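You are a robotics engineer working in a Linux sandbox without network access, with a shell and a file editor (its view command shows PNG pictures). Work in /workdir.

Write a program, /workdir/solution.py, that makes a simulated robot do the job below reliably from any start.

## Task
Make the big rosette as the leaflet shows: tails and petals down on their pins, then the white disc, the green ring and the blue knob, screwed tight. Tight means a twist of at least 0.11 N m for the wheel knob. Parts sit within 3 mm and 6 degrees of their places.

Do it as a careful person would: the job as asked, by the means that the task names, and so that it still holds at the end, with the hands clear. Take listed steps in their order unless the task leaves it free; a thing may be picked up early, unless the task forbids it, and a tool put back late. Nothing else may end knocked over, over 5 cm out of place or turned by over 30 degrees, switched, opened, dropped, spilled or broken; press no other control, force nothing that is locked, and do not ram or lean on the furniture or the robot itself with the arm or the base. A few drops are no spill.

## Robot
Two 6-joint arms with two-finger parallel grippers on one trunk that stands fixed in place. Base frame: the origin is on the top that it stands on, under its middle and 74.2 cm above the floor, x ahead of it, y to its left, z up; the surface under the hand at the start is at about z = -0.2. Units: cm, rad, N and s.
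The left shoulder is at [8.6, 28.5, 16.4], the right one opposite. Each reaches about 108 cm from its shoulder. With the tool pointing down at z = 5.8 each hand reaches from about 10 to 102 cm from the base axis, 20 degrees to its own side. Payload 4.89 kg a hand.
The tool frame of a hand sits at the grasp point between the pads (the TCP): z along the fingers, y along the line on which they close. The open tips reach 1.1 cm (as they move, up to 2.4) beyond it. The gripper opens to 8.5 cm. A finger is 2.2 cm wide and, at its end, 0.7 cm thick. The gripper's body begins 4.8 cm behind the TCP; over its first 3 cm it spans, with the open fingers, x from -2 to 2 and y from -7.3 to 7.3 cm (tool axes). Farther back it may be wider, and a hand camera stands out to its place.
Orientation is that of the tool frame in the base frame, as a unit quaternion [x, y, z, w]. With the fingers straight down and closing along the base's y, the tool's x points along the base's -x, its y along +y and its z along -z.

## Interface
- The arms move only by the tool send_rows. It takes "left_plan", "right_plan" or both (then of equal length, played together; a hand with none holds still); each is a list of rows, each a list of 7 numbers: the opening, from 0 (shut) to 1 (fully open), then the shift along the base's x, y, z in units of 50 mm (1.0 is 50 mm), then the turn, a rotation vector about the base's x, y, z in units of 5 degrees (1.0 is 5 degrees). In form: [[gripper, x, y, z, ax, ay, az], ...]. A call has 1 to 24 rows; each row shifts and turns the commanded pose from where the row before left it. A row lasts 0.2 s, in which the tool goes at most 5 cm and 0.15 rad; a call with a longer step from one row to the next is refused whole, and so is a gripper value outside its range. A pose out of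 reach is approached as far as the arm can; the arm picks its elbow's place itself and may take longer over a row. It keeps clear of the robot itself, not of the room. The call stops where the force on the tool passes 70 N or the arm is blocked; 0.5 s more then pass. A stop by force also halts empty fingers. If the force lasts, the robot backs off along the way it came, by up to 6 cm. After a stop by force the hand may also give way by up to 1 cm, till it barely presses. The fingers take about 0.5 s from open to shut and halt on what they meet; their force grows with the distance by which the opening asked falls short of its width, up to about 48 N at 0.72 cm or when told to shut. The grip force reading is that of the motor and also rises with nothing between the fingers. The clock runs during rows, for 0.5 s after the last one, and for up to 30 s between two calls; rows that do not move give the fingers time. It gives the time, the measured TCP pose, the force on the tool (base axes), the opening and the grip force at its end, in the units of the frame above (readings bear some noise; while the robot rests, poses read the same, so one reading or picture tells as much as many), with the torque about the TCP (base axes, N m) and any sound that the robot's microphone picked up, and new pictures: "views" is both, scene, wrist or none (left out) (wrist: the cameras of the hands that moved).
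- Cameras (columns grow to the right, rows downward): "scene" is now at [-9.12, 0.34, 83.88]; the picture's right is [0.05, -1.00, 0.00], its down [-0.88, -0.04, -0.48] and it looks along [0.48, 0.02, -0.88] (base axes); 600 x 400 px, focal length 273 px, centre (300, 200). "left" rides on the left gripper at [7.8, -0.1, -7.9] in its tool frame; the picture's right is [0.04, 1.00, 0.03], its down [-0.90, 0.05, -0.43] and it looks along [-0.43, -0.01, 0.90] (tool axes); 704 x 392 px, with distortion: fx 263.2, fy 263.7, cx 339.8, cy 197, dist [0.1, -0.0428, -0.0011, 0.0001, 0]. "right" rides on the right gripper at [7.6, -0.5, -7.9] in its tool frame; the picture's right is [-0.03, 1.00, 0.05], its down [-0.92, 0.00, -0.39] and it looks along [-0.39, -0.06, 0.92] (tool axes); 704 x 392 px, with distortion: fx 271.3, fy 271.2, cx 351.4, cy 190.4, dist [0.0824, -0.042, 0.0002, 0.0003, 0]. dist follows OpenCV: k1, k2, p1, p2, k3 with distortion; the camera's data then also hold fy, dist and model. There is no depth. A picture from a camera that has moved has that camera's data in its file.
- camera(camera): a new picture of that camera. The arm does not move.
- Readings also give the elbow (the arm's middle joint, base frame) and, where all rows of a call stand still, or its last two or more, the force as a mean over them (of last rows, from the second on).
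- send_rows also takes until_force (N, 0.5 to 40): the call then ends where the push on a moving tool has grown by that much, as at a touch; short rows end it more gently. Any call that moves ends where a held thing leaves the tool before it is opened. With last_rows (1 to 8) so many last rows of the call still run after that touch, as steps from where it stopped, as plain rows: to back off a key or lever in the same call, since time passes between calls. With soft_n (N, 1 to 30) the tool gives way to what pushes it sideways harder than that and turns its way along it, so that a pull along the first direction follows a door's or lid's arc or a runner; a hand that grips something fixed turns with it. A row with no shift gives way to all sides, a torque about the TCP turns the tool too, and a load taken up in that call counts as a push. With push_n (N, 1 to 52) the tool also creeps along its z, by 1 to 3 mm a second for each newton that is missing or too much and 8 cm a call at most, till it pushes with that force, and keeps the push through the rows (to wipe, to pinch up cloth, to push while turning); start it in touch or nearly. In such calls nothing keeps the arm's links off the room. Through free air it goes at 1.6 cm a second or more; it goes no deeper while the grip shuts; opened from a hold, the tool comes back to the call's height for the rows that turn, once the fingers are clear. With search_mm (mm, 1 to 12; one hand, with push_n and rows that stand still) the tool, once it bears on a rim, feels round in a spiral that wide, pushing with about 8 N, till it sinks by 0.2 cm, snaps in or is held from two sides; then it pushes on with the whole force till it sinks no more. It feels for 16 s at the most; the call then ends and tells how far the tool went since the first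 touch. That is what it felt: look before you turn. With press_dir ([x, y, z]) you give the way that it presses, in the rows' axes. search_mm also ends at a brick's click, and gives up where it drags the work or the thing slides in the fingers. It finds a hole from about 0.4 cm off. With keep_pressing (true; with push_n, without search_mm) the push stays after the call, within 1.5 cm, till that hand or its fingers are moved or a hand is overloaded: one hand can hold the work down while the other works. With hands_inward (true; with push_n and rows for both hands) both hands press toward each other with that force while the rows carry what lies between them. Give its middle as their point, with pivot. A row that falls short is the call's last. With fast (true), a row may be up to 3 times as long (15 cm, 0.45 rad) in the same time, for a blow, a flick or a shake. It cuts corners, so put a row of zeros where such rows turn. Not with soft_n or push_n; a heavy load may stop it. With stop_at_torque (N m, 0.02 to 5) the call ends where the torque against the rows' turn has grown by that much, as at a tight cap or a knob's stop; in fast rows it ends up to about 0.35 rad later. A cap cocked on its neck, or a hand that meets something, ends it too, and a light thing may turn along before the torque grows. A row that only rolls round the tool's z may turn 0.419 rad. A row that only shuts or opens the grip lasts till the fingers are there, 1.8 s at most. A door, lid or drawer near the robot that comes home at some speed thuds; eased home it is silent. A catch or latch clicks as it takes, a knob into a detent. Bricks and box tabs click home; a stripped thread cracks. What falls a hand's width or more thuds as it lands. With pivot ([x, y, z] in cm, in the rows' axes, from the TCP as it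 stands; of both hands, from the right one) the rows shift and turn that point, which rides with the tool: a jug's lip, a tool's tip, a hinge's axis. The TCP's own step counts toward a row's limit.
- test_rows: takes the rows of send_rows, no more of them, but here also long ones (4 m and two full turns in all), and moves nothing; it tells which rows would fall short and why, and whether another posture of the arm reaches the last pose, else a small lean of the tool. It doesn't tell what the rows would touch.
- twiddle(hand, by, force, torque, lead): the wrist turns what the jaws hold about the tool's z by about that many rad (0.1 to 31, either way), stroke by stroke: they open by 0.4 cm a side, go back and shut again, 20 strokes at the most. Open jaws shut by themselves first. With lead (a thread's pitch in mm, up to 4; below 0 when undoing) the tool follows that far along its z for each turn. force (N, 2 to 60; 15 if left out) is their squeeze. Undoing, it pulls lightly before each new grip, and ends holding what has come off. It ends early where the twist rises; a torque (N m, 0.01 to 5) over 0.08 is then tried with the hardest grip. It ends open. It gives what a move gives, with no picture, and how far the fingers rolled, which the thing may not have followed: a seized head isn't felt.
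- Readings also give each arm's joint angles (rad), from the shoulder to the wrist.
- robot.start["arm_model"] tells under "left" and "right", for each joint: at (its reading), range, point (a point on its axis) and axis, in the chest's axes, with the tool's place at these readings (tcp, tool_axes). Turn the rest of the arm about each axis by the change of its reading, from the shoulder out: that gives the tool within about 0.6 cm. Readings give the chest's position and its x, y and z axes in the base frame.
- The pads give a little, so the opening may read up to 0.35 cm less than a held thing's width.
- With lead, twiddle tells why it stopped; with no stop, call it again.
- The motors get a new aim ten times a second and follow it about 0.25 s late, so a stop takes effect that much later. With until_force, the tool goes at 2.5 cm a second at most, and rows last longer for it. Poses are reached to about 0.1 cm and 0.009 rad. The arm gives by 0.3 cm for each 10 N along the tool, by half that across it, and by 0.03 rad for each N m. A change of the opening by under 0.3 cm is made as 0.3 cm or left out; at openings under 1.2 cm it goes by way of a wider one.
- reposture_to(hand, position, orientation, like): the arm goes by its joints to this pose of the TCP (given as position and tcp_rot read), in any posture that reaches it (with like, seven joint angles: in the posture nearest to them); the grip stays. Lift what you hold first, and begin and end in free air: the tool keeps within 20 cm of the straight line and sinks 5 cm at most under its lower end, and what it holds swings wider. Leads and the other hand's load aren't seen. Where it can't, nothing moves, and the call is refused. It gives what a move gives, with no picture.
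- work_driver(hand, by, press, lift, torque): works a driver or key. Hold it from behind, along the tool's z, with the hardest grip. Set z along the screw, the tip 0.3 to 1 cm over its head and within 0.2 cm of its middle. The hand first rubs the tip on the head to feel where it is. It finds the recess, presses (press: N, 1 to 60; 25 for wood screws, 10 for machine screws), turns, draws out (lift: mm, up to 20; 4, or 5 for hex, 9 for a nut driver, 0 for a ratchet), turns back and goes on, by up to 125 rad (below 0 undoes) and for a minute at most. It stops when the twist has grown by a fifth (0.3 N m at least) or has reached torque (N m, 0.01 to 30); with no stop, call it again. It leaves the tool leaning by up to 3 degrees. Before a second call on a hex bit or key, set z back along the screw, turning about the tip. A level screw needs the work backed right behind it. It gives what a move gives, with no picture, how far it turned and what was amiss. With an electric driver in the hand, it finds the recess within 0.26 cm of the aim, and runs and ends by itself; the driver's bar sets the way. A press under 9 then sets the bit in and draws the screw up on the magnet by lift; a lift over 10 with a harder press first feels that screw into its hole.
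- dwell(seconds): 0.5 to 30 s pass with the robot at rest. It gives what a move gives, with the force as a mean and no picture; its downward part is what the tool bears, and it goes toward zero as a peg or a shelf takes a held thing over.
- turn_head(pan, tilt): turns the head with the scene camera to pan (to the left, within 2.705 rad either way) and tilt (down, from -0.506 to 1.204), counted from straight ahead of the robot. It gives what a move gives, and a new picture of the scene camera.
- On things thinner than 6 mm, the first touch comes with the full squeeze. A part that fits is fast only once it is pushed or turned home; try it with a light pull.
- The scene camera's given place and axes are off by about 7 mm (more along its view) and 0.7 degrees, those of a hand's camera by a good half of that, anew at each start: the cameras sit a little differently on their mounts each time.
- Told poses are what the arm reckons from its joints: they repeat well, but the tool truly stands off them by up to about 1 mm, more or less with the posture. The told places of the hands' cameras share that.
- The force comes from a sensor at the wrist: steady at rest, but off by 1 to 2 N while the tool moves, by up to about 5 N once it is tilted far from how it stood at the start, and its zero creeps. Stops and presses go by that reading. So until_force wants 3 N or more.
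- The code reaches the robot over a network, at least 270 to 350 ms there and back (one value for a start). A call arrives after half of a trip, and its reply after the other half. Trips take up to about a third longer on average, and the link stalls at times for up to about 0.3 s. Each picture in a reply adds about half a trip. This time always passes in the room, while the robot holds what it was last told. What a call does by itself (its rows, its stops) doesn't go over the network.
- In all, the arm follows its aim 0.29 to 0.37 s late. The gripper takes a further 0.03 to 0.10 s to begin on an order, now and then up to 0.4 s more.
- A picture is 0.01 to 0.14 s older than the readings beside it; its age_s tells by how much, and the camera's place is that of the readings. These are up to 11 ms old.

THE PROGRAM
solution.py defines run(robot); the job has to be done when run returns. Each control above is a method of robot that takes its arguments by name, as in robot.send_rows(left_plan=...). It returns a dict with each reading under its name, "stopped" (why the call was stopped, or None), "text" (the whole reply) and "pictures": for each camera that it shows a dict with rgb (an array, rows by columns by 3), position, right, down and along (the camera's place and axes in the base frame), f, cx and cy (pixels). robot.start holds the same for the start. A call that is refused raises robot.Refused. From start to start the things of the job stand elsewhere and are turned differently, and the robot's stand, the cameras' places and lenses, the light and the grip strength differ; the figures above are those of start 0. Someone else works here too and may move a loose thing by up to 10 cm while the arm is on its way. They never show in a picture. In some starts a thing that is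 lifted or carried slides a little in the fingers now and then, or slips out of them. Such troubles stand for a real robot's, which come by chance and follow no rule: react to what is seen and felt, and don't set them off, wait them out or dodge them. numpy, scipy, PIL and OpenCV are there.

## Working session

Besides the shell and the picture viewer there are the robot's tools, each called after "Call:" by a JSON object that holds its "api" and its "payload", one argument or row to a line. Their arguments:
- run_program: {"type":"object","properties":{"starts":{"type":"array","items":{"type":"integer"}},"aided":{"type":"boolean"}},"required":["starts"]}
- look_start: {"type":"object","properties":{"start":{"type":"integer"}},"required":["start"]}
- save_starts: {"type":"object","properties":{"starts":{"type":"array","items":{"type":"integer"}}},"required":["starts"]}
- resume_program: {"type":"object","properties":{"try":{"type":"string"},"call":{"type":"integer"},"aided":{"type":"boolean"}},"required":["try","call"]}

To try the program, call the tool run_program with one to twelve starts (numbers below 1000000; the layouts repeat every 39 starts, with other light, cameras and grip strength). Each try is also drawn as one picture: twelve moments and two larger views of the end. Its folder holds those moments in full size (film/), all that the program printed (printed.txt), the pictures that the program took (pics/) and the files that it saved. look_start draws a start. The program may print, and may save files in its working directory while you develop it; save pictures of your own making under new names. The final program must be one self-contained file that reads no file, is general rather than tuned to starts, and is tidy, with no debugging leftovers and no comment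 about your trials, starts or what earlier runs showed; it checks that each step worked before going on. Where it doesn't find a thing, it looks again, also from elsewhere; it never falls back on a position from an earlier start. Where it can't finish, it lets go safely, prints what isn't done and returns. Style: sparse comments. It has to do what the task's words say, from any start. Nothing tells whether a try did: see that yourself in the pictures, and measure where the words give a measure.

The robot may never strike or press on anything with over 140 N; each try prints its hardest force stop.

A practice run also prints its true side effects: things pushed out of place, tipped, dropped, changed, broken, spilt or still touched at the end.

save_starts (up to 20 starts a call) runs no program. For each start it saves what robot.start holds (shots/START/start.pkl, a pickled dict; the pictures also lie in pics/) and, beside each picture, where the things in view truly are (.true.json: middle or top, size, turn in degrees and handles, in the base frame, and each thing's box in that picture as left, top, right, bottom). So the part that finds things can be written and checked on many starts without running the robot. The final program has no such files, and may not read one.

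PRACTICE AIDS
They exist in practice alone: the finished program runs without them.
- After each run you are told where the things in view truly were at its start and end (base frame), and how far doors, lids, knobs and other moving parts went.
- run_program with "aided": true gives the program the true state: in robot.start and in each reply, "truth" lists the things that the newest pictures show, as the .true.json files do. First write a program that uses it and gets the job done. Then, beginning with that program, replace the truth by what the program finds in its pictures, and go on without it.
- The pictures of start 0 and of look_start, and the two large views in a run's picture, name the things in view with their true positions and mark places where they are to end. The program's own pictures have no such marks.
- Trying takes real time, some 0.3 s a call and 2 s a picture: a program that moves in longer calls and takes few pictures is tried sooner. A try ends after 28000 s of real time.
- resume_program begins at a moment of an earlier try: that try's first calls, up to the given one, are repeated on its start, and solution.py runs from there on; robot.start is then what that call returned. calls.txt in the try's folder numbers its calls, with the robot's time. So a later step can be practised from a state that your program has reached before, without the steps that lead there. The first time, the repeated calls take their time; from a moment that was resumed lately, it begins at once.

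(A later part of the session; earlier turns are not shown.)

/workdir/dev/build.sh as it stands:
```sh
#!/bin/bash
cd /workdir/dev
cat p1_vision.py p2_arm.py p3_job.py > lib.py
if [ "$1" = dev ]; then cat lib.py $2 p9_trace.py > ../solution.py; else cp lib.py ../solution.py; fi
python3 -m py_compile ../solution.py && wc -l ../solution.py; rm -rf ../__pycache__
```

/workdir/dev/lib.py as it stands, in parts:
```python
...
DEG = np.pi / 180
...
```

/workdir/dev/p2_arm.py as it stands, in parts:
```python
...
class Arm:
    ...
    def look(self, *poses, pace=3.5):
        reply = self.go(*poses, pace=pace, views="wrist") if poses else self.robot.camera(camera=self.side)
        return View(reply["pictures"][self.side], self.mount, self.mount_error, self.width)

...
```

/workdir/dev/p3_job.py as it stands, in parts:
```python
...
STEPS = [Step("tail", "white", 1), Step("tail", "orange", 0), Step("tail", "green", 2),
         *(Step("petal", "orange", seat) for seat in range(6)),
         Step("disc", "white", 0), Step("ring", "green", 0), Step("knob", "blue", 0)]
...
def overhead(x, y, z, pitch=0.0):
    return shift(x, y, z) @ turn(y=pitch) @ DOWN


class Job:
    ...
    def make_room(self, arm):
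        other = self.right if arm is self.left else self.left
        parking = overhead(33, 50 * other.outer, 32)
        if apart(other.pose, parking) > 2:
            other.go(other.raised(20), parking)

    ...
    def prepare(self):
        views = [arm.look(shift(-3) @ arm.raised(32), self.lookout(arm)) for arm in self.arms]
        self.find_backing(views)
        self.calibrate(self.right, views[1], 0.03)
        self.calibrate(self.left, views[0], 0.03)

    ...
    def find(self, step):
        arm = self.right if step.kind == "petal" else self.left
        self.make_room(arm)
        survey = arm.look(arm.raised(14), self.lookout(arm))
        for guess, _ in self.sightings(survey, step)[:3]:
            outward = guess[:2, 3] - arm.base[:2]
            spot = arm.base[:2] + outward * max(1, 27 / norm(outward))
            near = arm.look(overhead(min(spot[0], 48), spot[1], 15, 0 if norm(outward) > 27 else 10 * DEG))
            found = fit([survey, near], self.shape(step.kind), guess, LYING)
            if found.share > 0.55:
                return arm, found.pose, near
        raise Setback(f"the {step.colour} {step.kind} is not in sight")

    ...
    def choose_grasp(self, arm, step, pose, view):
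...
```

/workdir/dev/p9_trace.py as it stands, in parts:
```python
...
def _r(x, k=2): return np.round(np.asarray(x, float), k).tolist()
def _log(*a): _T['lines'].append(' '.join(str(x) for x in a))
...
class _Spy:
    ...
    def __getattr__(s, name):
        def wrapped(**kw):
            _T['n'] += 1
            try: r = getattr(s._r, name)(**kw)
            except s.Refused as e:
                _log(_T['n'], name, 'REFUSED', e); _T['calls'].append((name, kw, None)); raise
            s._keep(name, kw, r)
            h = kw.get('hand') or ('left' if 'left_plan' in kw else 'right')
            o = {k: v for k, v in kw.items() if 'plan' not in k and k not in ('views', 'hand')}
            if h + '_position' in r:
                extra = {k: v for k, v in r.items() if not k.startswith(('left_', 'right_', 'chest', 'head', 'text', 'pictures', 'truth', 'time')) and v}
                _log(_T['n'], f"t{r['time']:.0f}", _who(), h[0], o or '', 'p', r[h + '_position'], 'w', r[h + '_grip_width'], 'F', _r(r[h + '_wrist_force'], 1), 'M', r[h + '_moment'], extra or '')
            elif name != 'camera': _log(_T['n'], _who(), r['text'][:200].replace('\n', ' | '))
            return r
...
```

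View /workdir/runs/006_start0/film.png

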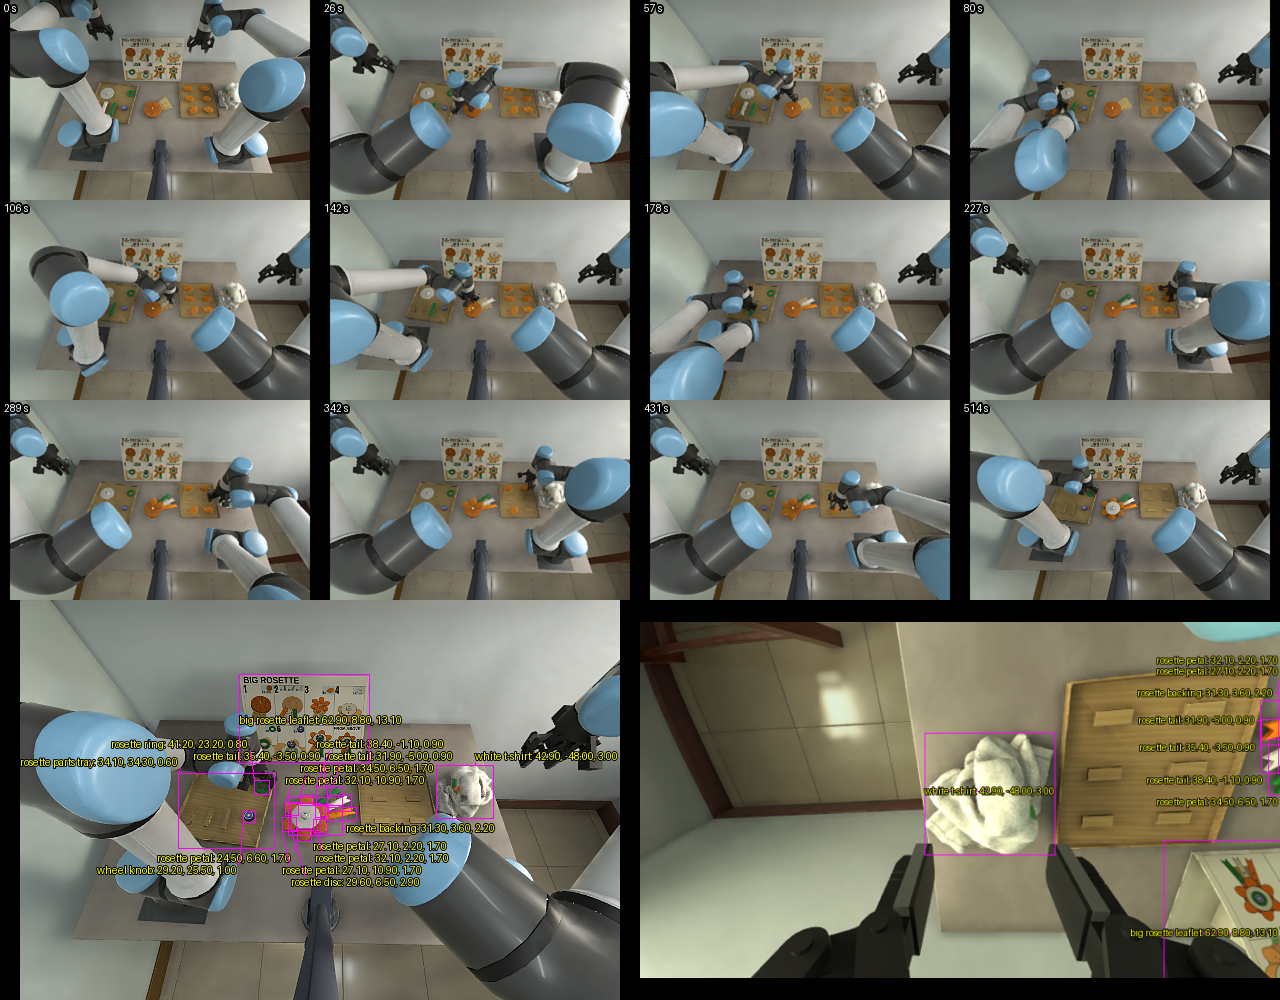

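```bash
cd /workdir && grep -E "cal |^.*calibrate" runs/006_start0/trace.txt | grep " cal"; sed -n '/find\/look/,$p' runs/006_start0/trace.txt | head -52 | cut -c1-230; echo ...; tail -42 runs/006_start0/trace.txt | cut -c1-230
```

```text
3 t10 calibrate/make_room/go l  p [32.98, 49.98, 32.04] w 8.53 F [0.0, -0.2, -0.4] M [0.04, 0.0, 0.0] {"left joints allow a turn about the tool's z of": [2.269, -3.84]}
4 t14 calibrate/look/go r  p [30.88, 3.92, 15.86] w 8.53 F [0.6, 0.0, 0.8] M [0.01, 0.08, 0.01] {"right joints allow a turn about the tool's z of": [1.222, -4.887]}
5 t16 calibrate/look/go r  p [31.01, 3.94, 8.73] w 8.53 F [0.5, 0.5, 0.2] M [-0.06, 0.07, 0.0] {"right joints allow a turn about the tool's z of": [1.222, -4.887]}
6 t20 calibrate/look/go r  p [34.14, 5.75, 8.74] w 8.53 F [0.3, -0.3, 0.2] M [0.02, 0.04, 0.01] {"right joints allow a turn about the tool's z of": [3.142, -2.967]}
7 t22 calibrate/look/go r  p [28.92, 7.33, 8.78] w 8.53 F [1.8, 0.3, 0.9] M [-0.06, 0.28, 0.05] {"right joints allow a turn about the tool's z of": [2.967, -2.967]}
8 t24 calibrate/look/go r  p [32.03, 11.24, 8.71] w 8.53 F [-1.2, 0.7, -1.0] M [-0.13, -0.16, 0.07] {"right joints allow a turn about the tool's z of": [2.967, -2.967]}
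9 t26 calibrate/look/go r  p [26.38, 12.11, 8.73] w 8.53 F [0.5, 0.0, 0.6] M [0.01, 0.05, 0.0] {"right joints allow a turn about the tool's z of": [2.967, -3.142]}
10 t30 calibrate/look/go r  p [25.13, 8.63, 8.73] w 8.53 F [0.1, 0.4, 0.2] M [-0.06, 0.02, -0.01] {"right joints allow a turn about the tool's z of": [4.887, -1.222]}
   cal [4, 5, 6, 7, 8, 9, 10] share 0.90 size 0.9887 [29.48, 6.69, -0.17] -59.8 [-0.302, 0.083, 0.55, -0.002, 0.001, 0.003]
11 t37 calibrate/make_room/go r  p [31.14, -36.0, 29.12] w 8.53 F [0.4, 0.7, 0.1] M [-0.1, 0.06, -0.02] {"right joints allow a turn about the tool's z of": [4.014, -1.92]}
12 t39 calibrate/make_room/go r  p [32.86, -50.15, 32.0] w 8.53 F [0.2, 0.4, 0.2] M [-0.03, 0.01, -0.01] {"right joints allow a turn about the tool's z of": [3.84, -2.269]}
13 t44 calibrate/look/go l  p [26.06, 4.58, 15.81] w 8.53 F [0.0, 0.4, 0.1] M [-0.03, 0.01, 0.01] {"left joints allow a turn about the tool's z of": [1.222, -4.887]}
14 t46 calibrate/look/go l  p [26.14, 4.64, 8.89] w 8.53 F [-0.2, 0.0, 0.0] M [0.01, -0.02, 0.01] {"left joints allow a turn about the tool's z of": [1.222, -4.887]}
15 t50 calibrate/look/go l  p [27.98, 1.52, 8.84] w 8.53 F [-0.3, 0.2, -0.3] M [-0.03, -0.03, 0.0] {"left joints allow a turn about the tool's z of": [3.142, -2.793]}
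16 t52 calibrate/look/go l  p [29.45, 6.66, 8.89] w 8.53 F [0.0, -0.7, 0.4] M [0.1, 0.01, 0.05] {"left joints allow a turn about the tool's z of": [2.967, -2.967]}
17 t55 calibrate/look/go l  p [33.45, 3.66, 8.84] w 8.53 F [0.1, 0.5, -0.7] M [-0.04, 0.05, 0.03] {"left joints allow a turn about the tool's z of": [2.967, -2.967]}
18 t57 calibrate/look/go l  p [34.03, 9.34, 8.79] w 8.53 F [0.4, -0.3, 0.1] M [0.05, 0.04, 0.0] {"left joints allow a turn about the tool's z of": [2.793, -3.142]}
19 t61 calibrate/look/go l  p [30.79, 10.49, 8.78] w 8.53 F [0.4, -0.4, -0.1] M [0.07, 0.06, 0.0] {"left joints allow a turn about the tool's z of": [4.887, -1.222]}
   cal [13, 14, 15, 16, 17, 18, 19] share 0.92 size 1.0007 [29.49, 6.69, -0.18] -59.8 [-0.214, -0.515, -0.162, 0.003, -0.006, -0.001]
20 t65 find/look/go l  p [32.91, 36.02, 32.01] w 8.53 F [0.4, -0.1, -0.3] M [0.04, 0.05, 0.0] {"left joints allow a turn about the tool's z of": [2.793, -3.316]}
21 t68 find/look/go l  p [32.8, 38.21, 15.05] w 8.53 F [0.5, 0.0, -0.1] M [0.0, 0.07, 0.01] {"left joints allow a turn about the tool's z of": [2.618, -3.316]}
   fit 22 find [20, 21] share 1.00 at [27.78, 38.97, 1.39] yaw 175.0 tilt 0.0 d [-0.0, -0.01, 0.03] [0.0, -0.0, -0.0]
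22 pick/choose_grasp/can_go every row is in reach
23 t74 pick/look/go l  p [27.42, 38.91, 10.28] w 3.41 F [0.5, 0.1, -0.4] M [0.0, 0.09, 0.01] {"left joints allow a turn about the tool's z of": [5.585, -0.349]}
24 t76 pick/look/go l  p [27.16, 38.9, 7.59] w 3.41 F [0.2, 0.3, 0.0] M [-0.03, 0.02, 0.03] {"left joints allow a turn about the tool's z of": [5.585, -0.349]}
   fit 23 pick [21, 24] share 1.00 at [27.84, 39.02, 1.15] yaw 175.1 tilt 0.0 d [-0.06, -0.05, -0.23] [0.0, 0.0, 0.1]
25 t77 pick/go l  p [27.06, 39.08, 5.44] w 3.41 F [-0.1, -0.1, 0.0] M [0.03, -0.01, 0.01] {"left joints allow a turn about the tool's z of": [2.269, -0.349]}
26 t78 pick/settle l  p [27.21, 39.11, 5.35] w 3.41 F [0.1, -0.2, -0.5] M [0.04, 0.03, 0.01] {"left joints allow a turn about the tool's z of": [5.585, -0.349]}
27 t80 pick/settle l  p [27.08, 39.1, 5.3] w 3.41 F [-0.2, 0.4, -0.3] M [-0.05, -0.02, 0.02] {"left joints allow a turn about the tool's z of": [2.269, -0.349]}
28 t81 pick/settle l  p [27.08, 39.11, 5.43] w 3.41 F [0.1, 0.0, -0.5] M [0.02, 0.03, 0.0] {"left joints allow a turn about the tool's z of": [2.269, -0.349]}
29 t84 pick/feel l {'until_force': 4} p [27.0, 39.12, 3.76] w 3.41 F [0.4, -0.2, 0.0] M [0.02, 0.05, 0.01] {"left joints allow a turn about the tool's z of": [2.094, -0.349]}
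30 t86 pick/grip l  p [27.0, 39.11, 3.75] w 2.29 F [0.7, -0.1, -0.1] M [0.02, 0.11, 0.01] {"left joints allow a turn about the tool's z of": [2.094, -0.349]}
31 t88 pick/look/go l  p [27.01, 39.09, 8.92] w 2.29 F [0.3, -0.1, -0.7] M [0.02, 0.05, -0.01] {"left joints allow a turn about the tool's z of": [5.585, -0.349]}
   fit 24 pick/in_hand [31] share 1.00 at [27.84, 38.97, 6.34] yaw 175.3 tilt 0.3 d [-0.02, 0.02, 0.02] [0.1, 0.1, 0.2]
32 t94 place/look/go l  p [34.46, 7.64, 8.89] w 2.29 F [0.4, 0.3, -0.3] M [-0.04, 0.08, 0.0] {"left joints allow a turn about the tool's z of": [3.665, -2.269]}
33 t98 place/look/go l  p [38.2, -8.06, 4.68] w 2.29 F [0.1, 0.1, -0.4] M [0.0, 0.01, 0.01] {"left joints allow a turn about the tool's z of": [2.618, -3.316]}
   fit 25 place/in_hand [33] share 0.95 at [37.71, -7.26, 2.06] yaw -59.9 tilt 1.7 d [-0.09, -0.03, -0.06] [-0.1, -1.6, 0.1]
   fit 26 place [33] share 1.00 at [29.46, 6.66, -0.15] yaw -59.8 tilt 0.0 d [0.01, -0.03, 0.03] [-0.0, -0.0, 0.0]
34 t101 place/go l  p [35.77, -4.22, 4.24] w 2.29 F [0.2, 0.0, 0.0] M [0.03, 0.04, 0.01] {"left joints allow a turn about the tool's z of": [2.618, -3.316]}
35 t102 place/settle l  p [35.76, -4.21, 4.25] w 2.29 F [0.4, 0.1, 0.6] M [0.03, 0.07, 0.0] {"left joints allow a turn about the tool's z of": [2.618, -3.316]}
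36 t106 place/feel l {'until_force': 5} p [35.79, -4.23, 3.42] w 2.29 F [-0.3, -0.6, 1.0] M [0.1, 0.0, 0.02] {'stopped': "stopped in row 13 (left hand): the force on the tool changed by as much as was asked; the commanded pose now
   fit 27 place/in_hand [37] share 1.00 at [35.31, -3.4, 0.76] yaw -59.8 tilt 0.5 d [0.04, 0.01, -0.04] [-0.1, 1.0, -0.0]
>> Step(kind='tail', colour='white', seat=1) gap 0.2 0.15 [-0.3 -0.6  1. ]
38 t108 grip l  p [35.79, -4.23, 3.42] w 2.96 F [-0.3, -0.1, -0.1] M [0.02, -0.04, 0.02] {"left joints allow a turn about the tool's z of": [2.618, -3.316]}
39 t110 look/go l  p [35.79, -4.21, 7.41] w 2.96 F [0.0, -0.1, -0.5] M [0.01, 0.0, -0.02] {"left joints allow a turn about the tool's z of": [2.618, -3.316]}
   fit 28  [39] share 0.97 at [35.41, -3.39, 0.71] yaw -59.4 tilt 0.0 d [0.09, 0.08, 0.1] [-0.0, 0.0, 0.4]
40 t114 find/look/go l  p [33.02, 35.96, 31.96] w 2.96 F [0.5, -0.1, -0.7] M [0.02, 0.07, 0.0] {"left joints allow a turn about the tool's z of": [2.793, -3.316]}
41 t117 find/look/go l  p [32.72, 45.68, 14.98] w 2.96 F [0.5, -0.4, -0.3] M [0.07, 0.07, 0.0] {"left joints allow a turn about the tool's z of": [2.443, -3.491]}
   fit 45 find [40, 41] share 0.98 at [28.34, 44.97, 1.13] yaw 174.9 tilt 0.0 d [0.04, 0.1, 0.35] [-0.0, -0.0, 0.1]
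42 pick/choose_grasp/can_go every row is in reach
43 t124 pick/look/go l  p [28.01, 45.01, 10.0] w 3.35 F [0.4, -0.2, -0.2] M [0.04, 0.07, 0.01] {"left joints allow a turn about the tool's z of": [5.411, -0.698]}
44 t125 pick/look/go l  p [27.79, 45.03, 7.26] w 3.35 F [0.4, -0.2, -0.1] M [0.04, 0.06, 0.02] {"left joints allow a turn about the tool's z of": [5.411, -0.698]}
   fit 46 pick [41, 44] share 0.96 at [28.34, 44.99, 1.1] yaw 174.9 tilt 0.0 d [0.0, -0.01, -0.03] [-0.0, 0.1, -0.0]
45 t127 pick/go l  p [27.59, 45.01, 5.4] w 3.35 F [-0.2, 0.1, 0.0] M [0.0, -0.03, 0.03] {"left joints allow a turn about the tool's z of": [5.411, -0.698]}
46 t128 pick/settle l  p [27.6, 45.12, 5.32] w 3.35 F [0.5, 0.2, -0.7] M [-0.01, 0.08, 0.03] {"left joints allow a turn about the tool's z of": [5.411, -0.698]}
47 t129 pick/settle l  p [27.59, 45.0, 5.31] w 3.35 F [-0.2, 0.1, 0.0] M [-0.01, -0.02, 0.01] {"left joints allow a turn about the tool's z of": [5.411, -0.698]}
48 t132 pick/feel l {'until_force': 4} p [27.47, 45.1, 3.7] w 3.35 F [0.0, 0.0, -0.1] M [0.0, -0.01, 0.02] {"left joints allow a turn about the tool's z of": [5.411, -0.698]}
49 t134 pick/grip l  p [27.46, 45.01, 3.71] w 2.29 F [-0.3, -0.5, 0.3] M [0.08, -0.03, 0.01] {"left joints allow a turn about the tool's z of": [5.411, -0.698]}
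50 t136 pick/look/go l  p [27.48, 45.07, 8.93] w 2.29 F [0.2, 0.1, -1.0] M [0.0, 0.05, -0.01] {"left joints allow a turn about the tool's z of": [5.411, -0.698]}
   fit 47 pick/in_hand [50] share 0.96 at [28.34, 44.99, 6.33] yaw 175.3 tilt 0.4 d [-0.0, 0.07, 0.03] [0.0, -0.5, 0.4]
51 t142 place/look/go l  p [31.27, 8.09, 8.9] w 2.29 F [0.3, 0.4, -0.3] M [-0.07, 0.04, 0.01] {"left joints allow a turn about the tool's z of": [3.491, -2.443]}
52 t146 place/look/go l  p [33.2, -10.41, 4.72] w 2.29 F [0.0, 0.0, 0.1] M [0.0, 0.0, 0.02] {"left joints allow a turn about the tool's z of": [2.618, -3.491]}
   fit 48 place/in_hand [52] share 0.95 at [32.94, -9.54, 2.13] yaw -73.8 tilt 0.6 d [-0.02, -0.01, 0.01] [0.0, 0.4, -0.1]
   fit 49 place [52] share 0.85 at [29.51, 6.59, -0.15] yaw -59.8 tilt 0.0 d [0.09, 0.0, -0.0] [-0.0, 0.0, 0.0]
53 t148 place/go l  p [32.03, -5.76, 4.14] w 2.29 F [0.3, -0.3, -0.3] M [0.04, 0.04, 0.02] {"left joints allow a turn about the tool's z of": [2.443, -3.491]}
54 t150 place/settle l  p [32.0, -5.74, 4.26] w 2.29 F [0.2, -0.2, -0.1] M [0.04, 0.03, 0.0] {"left joints allow a turn about the tool's z of": [2.443, -3.491]}
55 t151 place/settle l  p [32.14, -5.72, 4.17] w 2.29 F [-0.2, -0.2, 0.3] M [0.03, -0.03, 0.02] {"left joints allow a turn about the tool's z of": [2.443, -3.491]}
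56 t152 place/settle l  p [31.99, -5.74, 4.26] w 2.29 F [-0.4, -0.3, -0.1] M [0.05, -0.05, 0.02] {"left joints allow a turn about the tool's z of": [2.443, -3.491]}
57 t154 place/settle l  p [32.12, -5.7, 4.16] w 2.29 F [0.0, 0.0, 0.1] M [0.01, 0.0, 0.01] {"left joints allow a turn about the tool's z of": [2.443, -3.491]}
58 t157 place/feel l {'until_force': 5} p [32.14, -5.75, 3.17] w 2.29 F [-0.3, -0.3, 0.5] M [0.05, -0.04, 0.02] {'stopped': "stopped in row 13 (left hand): the force on the tool changed by as much as was asked; the commanded pose 
   fit 50 place/in_hand [59] share 0.95 at [31.84, -4.89, 0.63] yaw -73.8 tilt 0.5 d [-0.0, 0.0, 0.02] [0.1, -0.2, 0.0]
...
>> Step(kind='petal', colour='orange', seat=5) gap -0.07 -0.03 [0.6 0.6 0. ]
183 t451 grip r  p [26.68, 1.56, 3.55] w 5.2 F [0.3, 0.6, -0.2] M [-0.05, 0.02, 0.01] {"right joints allow a turn about the tool's z of": [0.0, -5.934]}
184 t453 look/go r  p [26.67, 1.56, 7.59] w 5.2 F [0.9, 1.1, -0.4] M [-0.15, 0.09, 0.0] {"right joints allow a turn about the tool's z of": [0.0, -5.934]}
   fit 212  [184] share 0.87 at [27.01, 2.16, 1.23] yaw -119.6 tilt 0.0 d [0.01, 0.03, -0.11] [-0.0, -0.0, 0.0]
185 t459 find/make_room/go r  p [32.74, -47.47, 31.37] w 5.2 F [0.4, 0.8, -0.4] M [-0.12, 0.04, 0.02] {"right joints allow a turn about the tool's z of": [3.665, -2.443]}
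186 t460 find/make_room/go r  p [33.08, -50.07, 31.98] w 5.2 F [0.7, 0.8, -0.3] M [-0.11, 0.09, -0.01] {"right joints allow a turn about the tool's z of": [3.84, -2.269]}
187 t463 find/look/go l  p [32.96, 35.98, 32.02] w 2.96 F [0.4, -0.2, -0.6] M [0.04, 0.08, 0.0] {"left joints allow a turn about the tool's z of": [2.793, -3.316]}
188 t466 find/look/go l  p [48.0, 23.08, 14.92] w 2.96 F [0.5, 0.4, -0.2] M [-0.05, 0.07, 0.02] {"left joints allow a turn about the tool's z of": [3.142, -2.793]}
   fit 229 find [187, 188] share 0.29 at [59.47, 22.73, 0.19] yaw 0.0 tilt 0.0 d [0.74, -0.4, -0.48] [0.0, 0.0, 0.0]
189 t469 find/look/go l  p [40.11, 40.12, 15.02] w 2.96 F [0.5, -0.4, 0.1] M [0.09, 0.05, 0.01] {"left joints allow a turn about the tool's z of": [2.618, -3.316]}
   fit 230 find [187, 189] share 0.97 at [40.22, 40.08, 0.41] yaw -0.0 tilt 0.0 d [0.06, 0.02, -0.14] [0.0, -0.0, -0.0]
190 pick/choose_grasp/can_go every row is in reach
191 t471 pick/look/go l  p [40.2, 40.09, 7.05] w 3.95 F [0.2, -0.2, 0.4] M [0.05, 0.02, 0.01] {"left joints allow a turn about the tool's z of": [2.967, -3.142]}
   fit 231 pick [189, 191] share 0.95 at [40.22, 40.1, 0.39] yaw 0.0 tilt 0.0 d [0.0, 0.02, -0.02] [-0.0, 0.0, 0.0]
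192 t473 pick/go l  p [40.25, 40.08, 5.22] w 3.95 F [-0.1, 0.3, 0.2] M [-0.03, -0.01, 0.01] {"left joints allow a turn about the tool's z of": [2.967, -3.142]}
193 t474 pick/settle l  p [40.25, 40.07, 5.1] w 3.95 F [0.3, 0.0, 0.3] M [0.0, 0.05, 0.01] {"left joints allow a turn about the tool's z of": [2.967, -3.142]}
194 t477 pick/feel l {'until_force': 4} p [40.23, 40.07, 3.55] w 3.95 F [0.2, 0.0, 0.2] M [0.01, 0.04, 0.02] {"left joints allow a turn about the tool's z of": [2.967, -3.142]}
195 t479 pick/grip l  p [40.23, 40.07, 3.55] w 2.81 F [0.5, -0.1, 0.2] M [0.05, 0.05, 0.01] {"left joints allow a turn about the tool's z of": [2.967, -3.142]}
196 t481 pick/look/go l  p [40.24, 40.04, 9.49] w 2.81 F [0.2, 0.1, -0.3] M [-0.01, 0.02, -0.02] {"left joints allow a turn about the tool's z of": [2.967, -3.142]}
   fit 232 pick/in_hand [196] share 0.98 at [40.21, 40.05, 6.28] yaw -0.1 tilt 0.4 d [-0.03, -0.0, -0.02] [-0.2, 0.3, 0.0]
197 t485 place/look/go l  p [36.34, 6.66, 8.5] w 2.81 F [0.3, 0.0, -0.5] M [-0.01, 0.03, 0.02] {"left joints allow a turn about the tool's z of": [3.491, -2.443]}
   fit 233 place/in_hand [197] share 0.96 at [36.33, 6.67, 5.29] yaw -14.9 tilt 0.1 d [0.0, -0.0, -0.01] [-0.1, -0.1, -0.0]
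   fit 234 place [197] share 0.79 at [29.52, 6.55, -0.17] yaw -59.6 tilt 0.0 d [0.03, 0.04, 0.01] [0.0, -0.0, 0.0]
198 t488 place/go l  p [29.58, 6.47, 8.08] w 2.81 F [0.4, 0.5, -0.2] M [-0.06, 0.05, 0.01] {"left joints allow a turn about the tool's z of": [3.665, -2.269]}
199 t489 place/settle l  p [29.59, 6.47, 8.07] w 2.81 F [0.7, 0.0, 0.0] M [0.01, 0.09, 0.02] {"left joints allow a turn about the tool's z of": [3.665, -2.269]}
200 t495 place/feel l {'until_force': 5} p [29.57, 6.48, 5.71] w 2.81 F [0.3, 0.0, 0.0] M [0.02, 0.04, 0.03] {"left joints allow a turn about the tool's z of": [3.665, -2.269]}
201 t497 place/feel l {'until_force': 5} p [29.58, 6.46, 5.42] w 2.81 F [0.1, 0.1, 1.2] M [-0.01, 0.01, 0.02] {'stopped': "stopped in row 6 (left hand): the force on the tool changed by as much as was asked; the commanded pose now
   fit 235 place/in_hand [202] share 0.83 at [29.55, 6.5, 2.23] yaw -14.9 tilt 0.5 d [-0.01, 0.0, 0.01] [0.2, -0.2, 0.0]
>> Step(kind='disc', colour='white', seat=0) gap 0.12 0.12 [0.1 0.1 1.2]
203 t499 grip l  p [29.58, 6.46, 5.42] w 3.56 F [0.3, -0.1, 0.4] M [0.03, 0.04, 0.02] {"left joints allow a turn about the tool's z of": [3.665, -2.269]}
204 t501 look/go l  p [29.56, 6.48, 9.41] w 3.56 F [0.6, 0.4, -0.5] M [-0.04, 0.09, 0.0] {"left joints allow a turn about the tool's z of": [3.665, -2.269]}
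   fit 236  [204] share 0.83 at [29.52, 6.46, 2.21] yaw -59.6 tilt 0.0 d [0.08, -0.06, 0.1] [0.0, 0.0, 0.0]
205 t505 find/look/go l  p [32.95, 35.91, 31.95] w 3.56 F [0.5, -0.1, -0.3] M [0.02, 0.05, 0.0] {"left joints allow a turn about the tool's z of": [2.793, -3.316]}
206 t508 find/look/go l  p [41.33, 23.09, 15.01] w 3.56 F [0.2, 0.3, -0.1] M [-0.04, 0.03, 0.0] {"left joints allow a turn about the tool's z of": [3.142, -2.793]}
   fit 249 find [205, 206] share 0.92 at [41.24, 23.19, 0.14] yaw 0.0 tilt 0.0 d [-0.09, 0.08, 0.17] [-0.0, 0.0, 0.0]
207 pick/choose_grasp/can_go every row is in reach
208 t511 pick/look/go l  p [41.25, 23.23, 5.85] w 6.68 F [0.3, 0.3, 0.4] M [-0.04, 0.03, 0.02] {"left joints allow a turn about the tool's z of": [2.793, -3.142]}
   fit 250 pick [206, 208] share 0.91 at [41.23, 23.2, 0.25] yaw 0.0 tilt 0.0 d [-0.01, 0.01, 0.11] [-0.0, 0.0, 0.0]
209 t512 pick/go l  p [41.26, 23.24, 4.01] w 6.68 F [0.2, 0.2, 0.2] M [-0.02, 0.03, 0.01] {"left joints allow a turn about the tool's z of": [2.793, -3.142]}
210 t514 pick/feel l {'until_force': 4} p [41.26, 23.23, 3.13] w 6.68 F [0.1, 0.8, 0.9] M [-0.09, 0.02, 0.02] {'stopped': "stopped in row 7 (left hand): the force on the tool changed by as much as was asked; the commanded pose now
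!! SETBACK something is in the way at the ring
>> something is in the way at the ring
```

View /tmp/m.png

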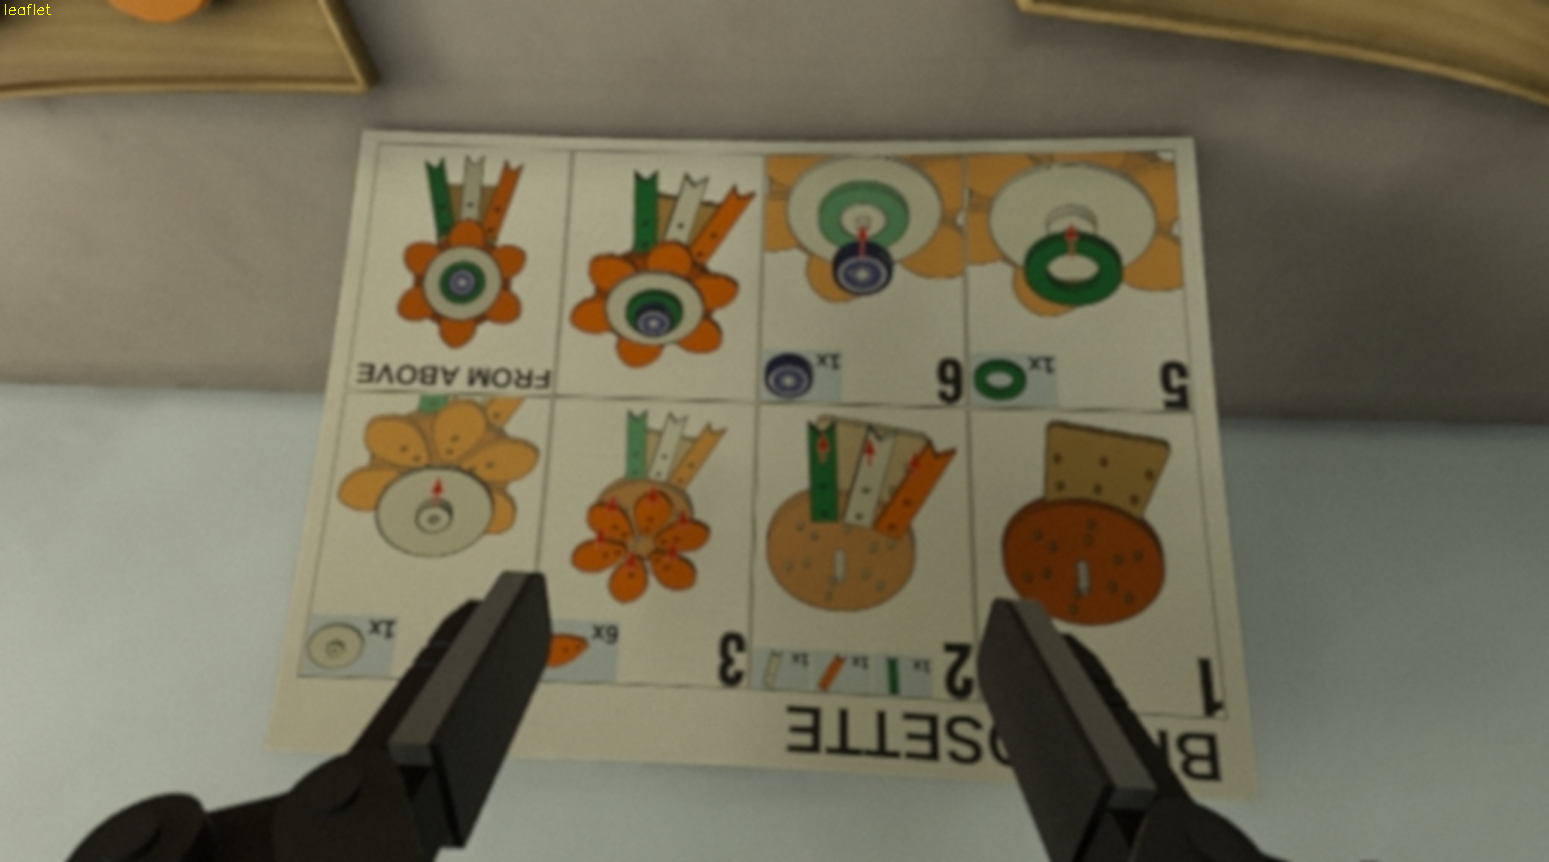

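```bash
cd /workdir && ls runs/006_start0/pics/*.png | xargs -n1 basename | tr '\n' ' ' | cut -c1-900; echo; sed -n 18,36p runs/006_start0/calls.txt | cut -c1-160; du -sh runs/006_start0
```

```text
000_left.png 000_right.png 000_scene.png 001_left.png 002_right.png 005_right.png 007_right.png 008_right.png 010_right.png 011_right.png 012_right.png 014_right.png 018_left.png 020_left.png 021_left.png 023_left.png 024_left.png 025_left.png 027_left.png 028_left.png 030_left.png 034_left.png 043_left.png 046_left.png 051_left.png 054_left.png 055_left.png 057_left.png 061_left.png 068_left.png 071_left.png 079_left.png 082_left.png 083_left.png 084_left.png 088_left.png 098_left.png 100_left.png 104_left.png 106_left.png 109_right.png 110_right.png 112_right.png 117_right.png 118_right.png 122_right.png 124_right.png 125_right.png 126_right.png 129_right.png 133_right.png 134_right.png 138_right.png 140_right.png 141_right.png 142_right.png 145_right.png 154_right.png 156_right.png 164_right.png 166_right.png 167_right.png 168_right.png 170_right.png 176_right.png 178_right.png 183_ri

18 56.8 s send_rows
19 60.9 s send_rows
20 65.1 s send_rows
21 67.9 s send_rows
22 68.5 s test_rows
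23 74.3 s send_rows
24 75.6 s send_rows
25 77.1 s send_rows
26 78.5 s send_rows
27 79.9 s send_rows
28 81.2 s send_rows
29 84.0 s send_rows
30 85.8 s send_rows
31 87.8 s send_rows
32 93.9 s send_rows
33 98.0 s send_rows
34 100.7 s send_rows
35 102.0 s send_rows
36 105.6 s send_rows
40M	runs/006_start0
```

```bash
cd /workdir && python3 - <<'E'
s=open('dev/tv.py').read()
s=s.replace("s.calls=s.T['calls']\n","""s.calls=s.T['calls']; s.files={}
        for c in ('left','right','scene'):
            ids=[(i,c) for i,k in enumerate(s.calls) if k[2] and c in k[2]['pictures']]
            fs=sorted(glob.glob(f'{s.dir}/pics/*_{c}.png'),key=lambda f:int(os.path.basename(f).split('_')[0]))
            s.files.update(zip(ids[::-1],fs[::-1]))
""")
s=s.replace("Image.open(f'{s.dir}/pics/{id[0]:03d}_{id[1]}.png')","Image.open(s.files[id])")
s=s.replace("sorted(glob.glob(f'{R.dir}/pics/{int(i[1:]):03d}_*.png'))","[f for id,f in R.files.items() if id[0]==int(i[1:])]")
open('dev/tv.py','w').write(s)
E
sed -i "s/'right joints', 'chest'/'right joints', 'stopped in', 'chest'/; s/extra = {k: v for/extra = {k: (v[:22] if k == 'stopped' and 'changed by as much' in v else v) for/" dev/p9_trace.py
rm /tmp/m.png; python3 dev/tv.py 006_start0 1 0 25 26 27 28 212 234 250
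```

```text
(no output)
```

View /tmp/m.png

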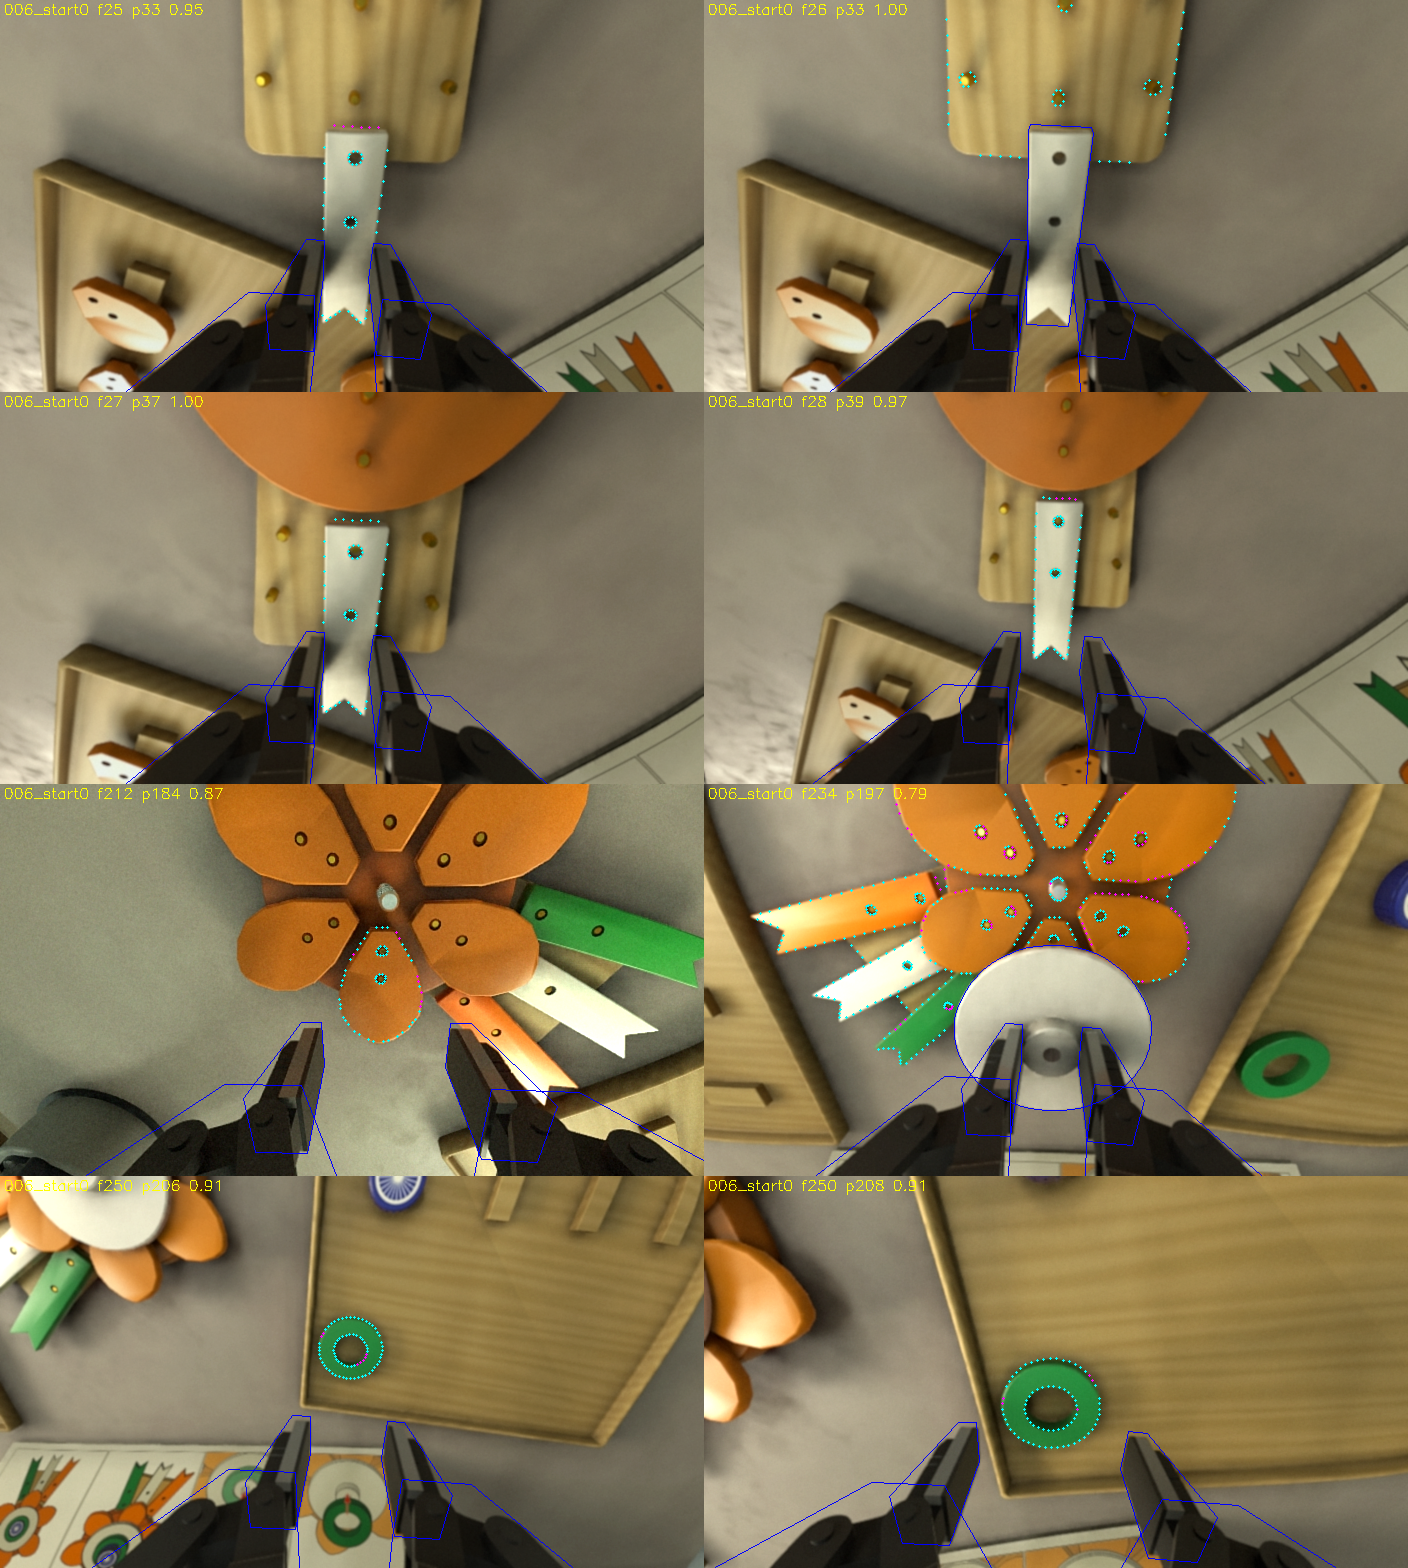

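```bash
cd /workdir && cat > dev/p4_collect.py <<'E'


def run(robot):
    job = Job(robot)
    job.prepare()
    for step in STEPS[:3] + STEPS[-3:] + STEPS[3:4]:
        try:
            arm, pose, near = job.find(step)
            tool = job.choose_grasp(arm, step, pose, near)
            _log("grasp", step, _r(tool[:3, 3]), _r(tool[:3, 0]))
        except Setback as s:
            pass
    for arm in job.arms:
        job.make_room(arm)
    robot.turn_head(pan=0.1, tilt=0.85)
    job.left.look(overhead(40, 12, 30, -25 * DEG))
    job.left.look(overhead(42, 6, 24, -35 * DEG))
E
python3 - <<'E'
s=open('/workdir/dev/p3_job.py').read()
s=s.replace("overhead(min(spot[0], 48), spot[1], 15,","overhead(min(spot[0], 50), spot[1], 15,").replace("outward = guess[:2, 3] - arm.base[:2]","outward = guess[:2, 3] + (5, 0) - arm.base[:2]")
open('/workdir/dev/p3_job.py','w').write(s)
E
dev/build.sh dev p4_collect.py
```

```text
829 ../solution.py
```

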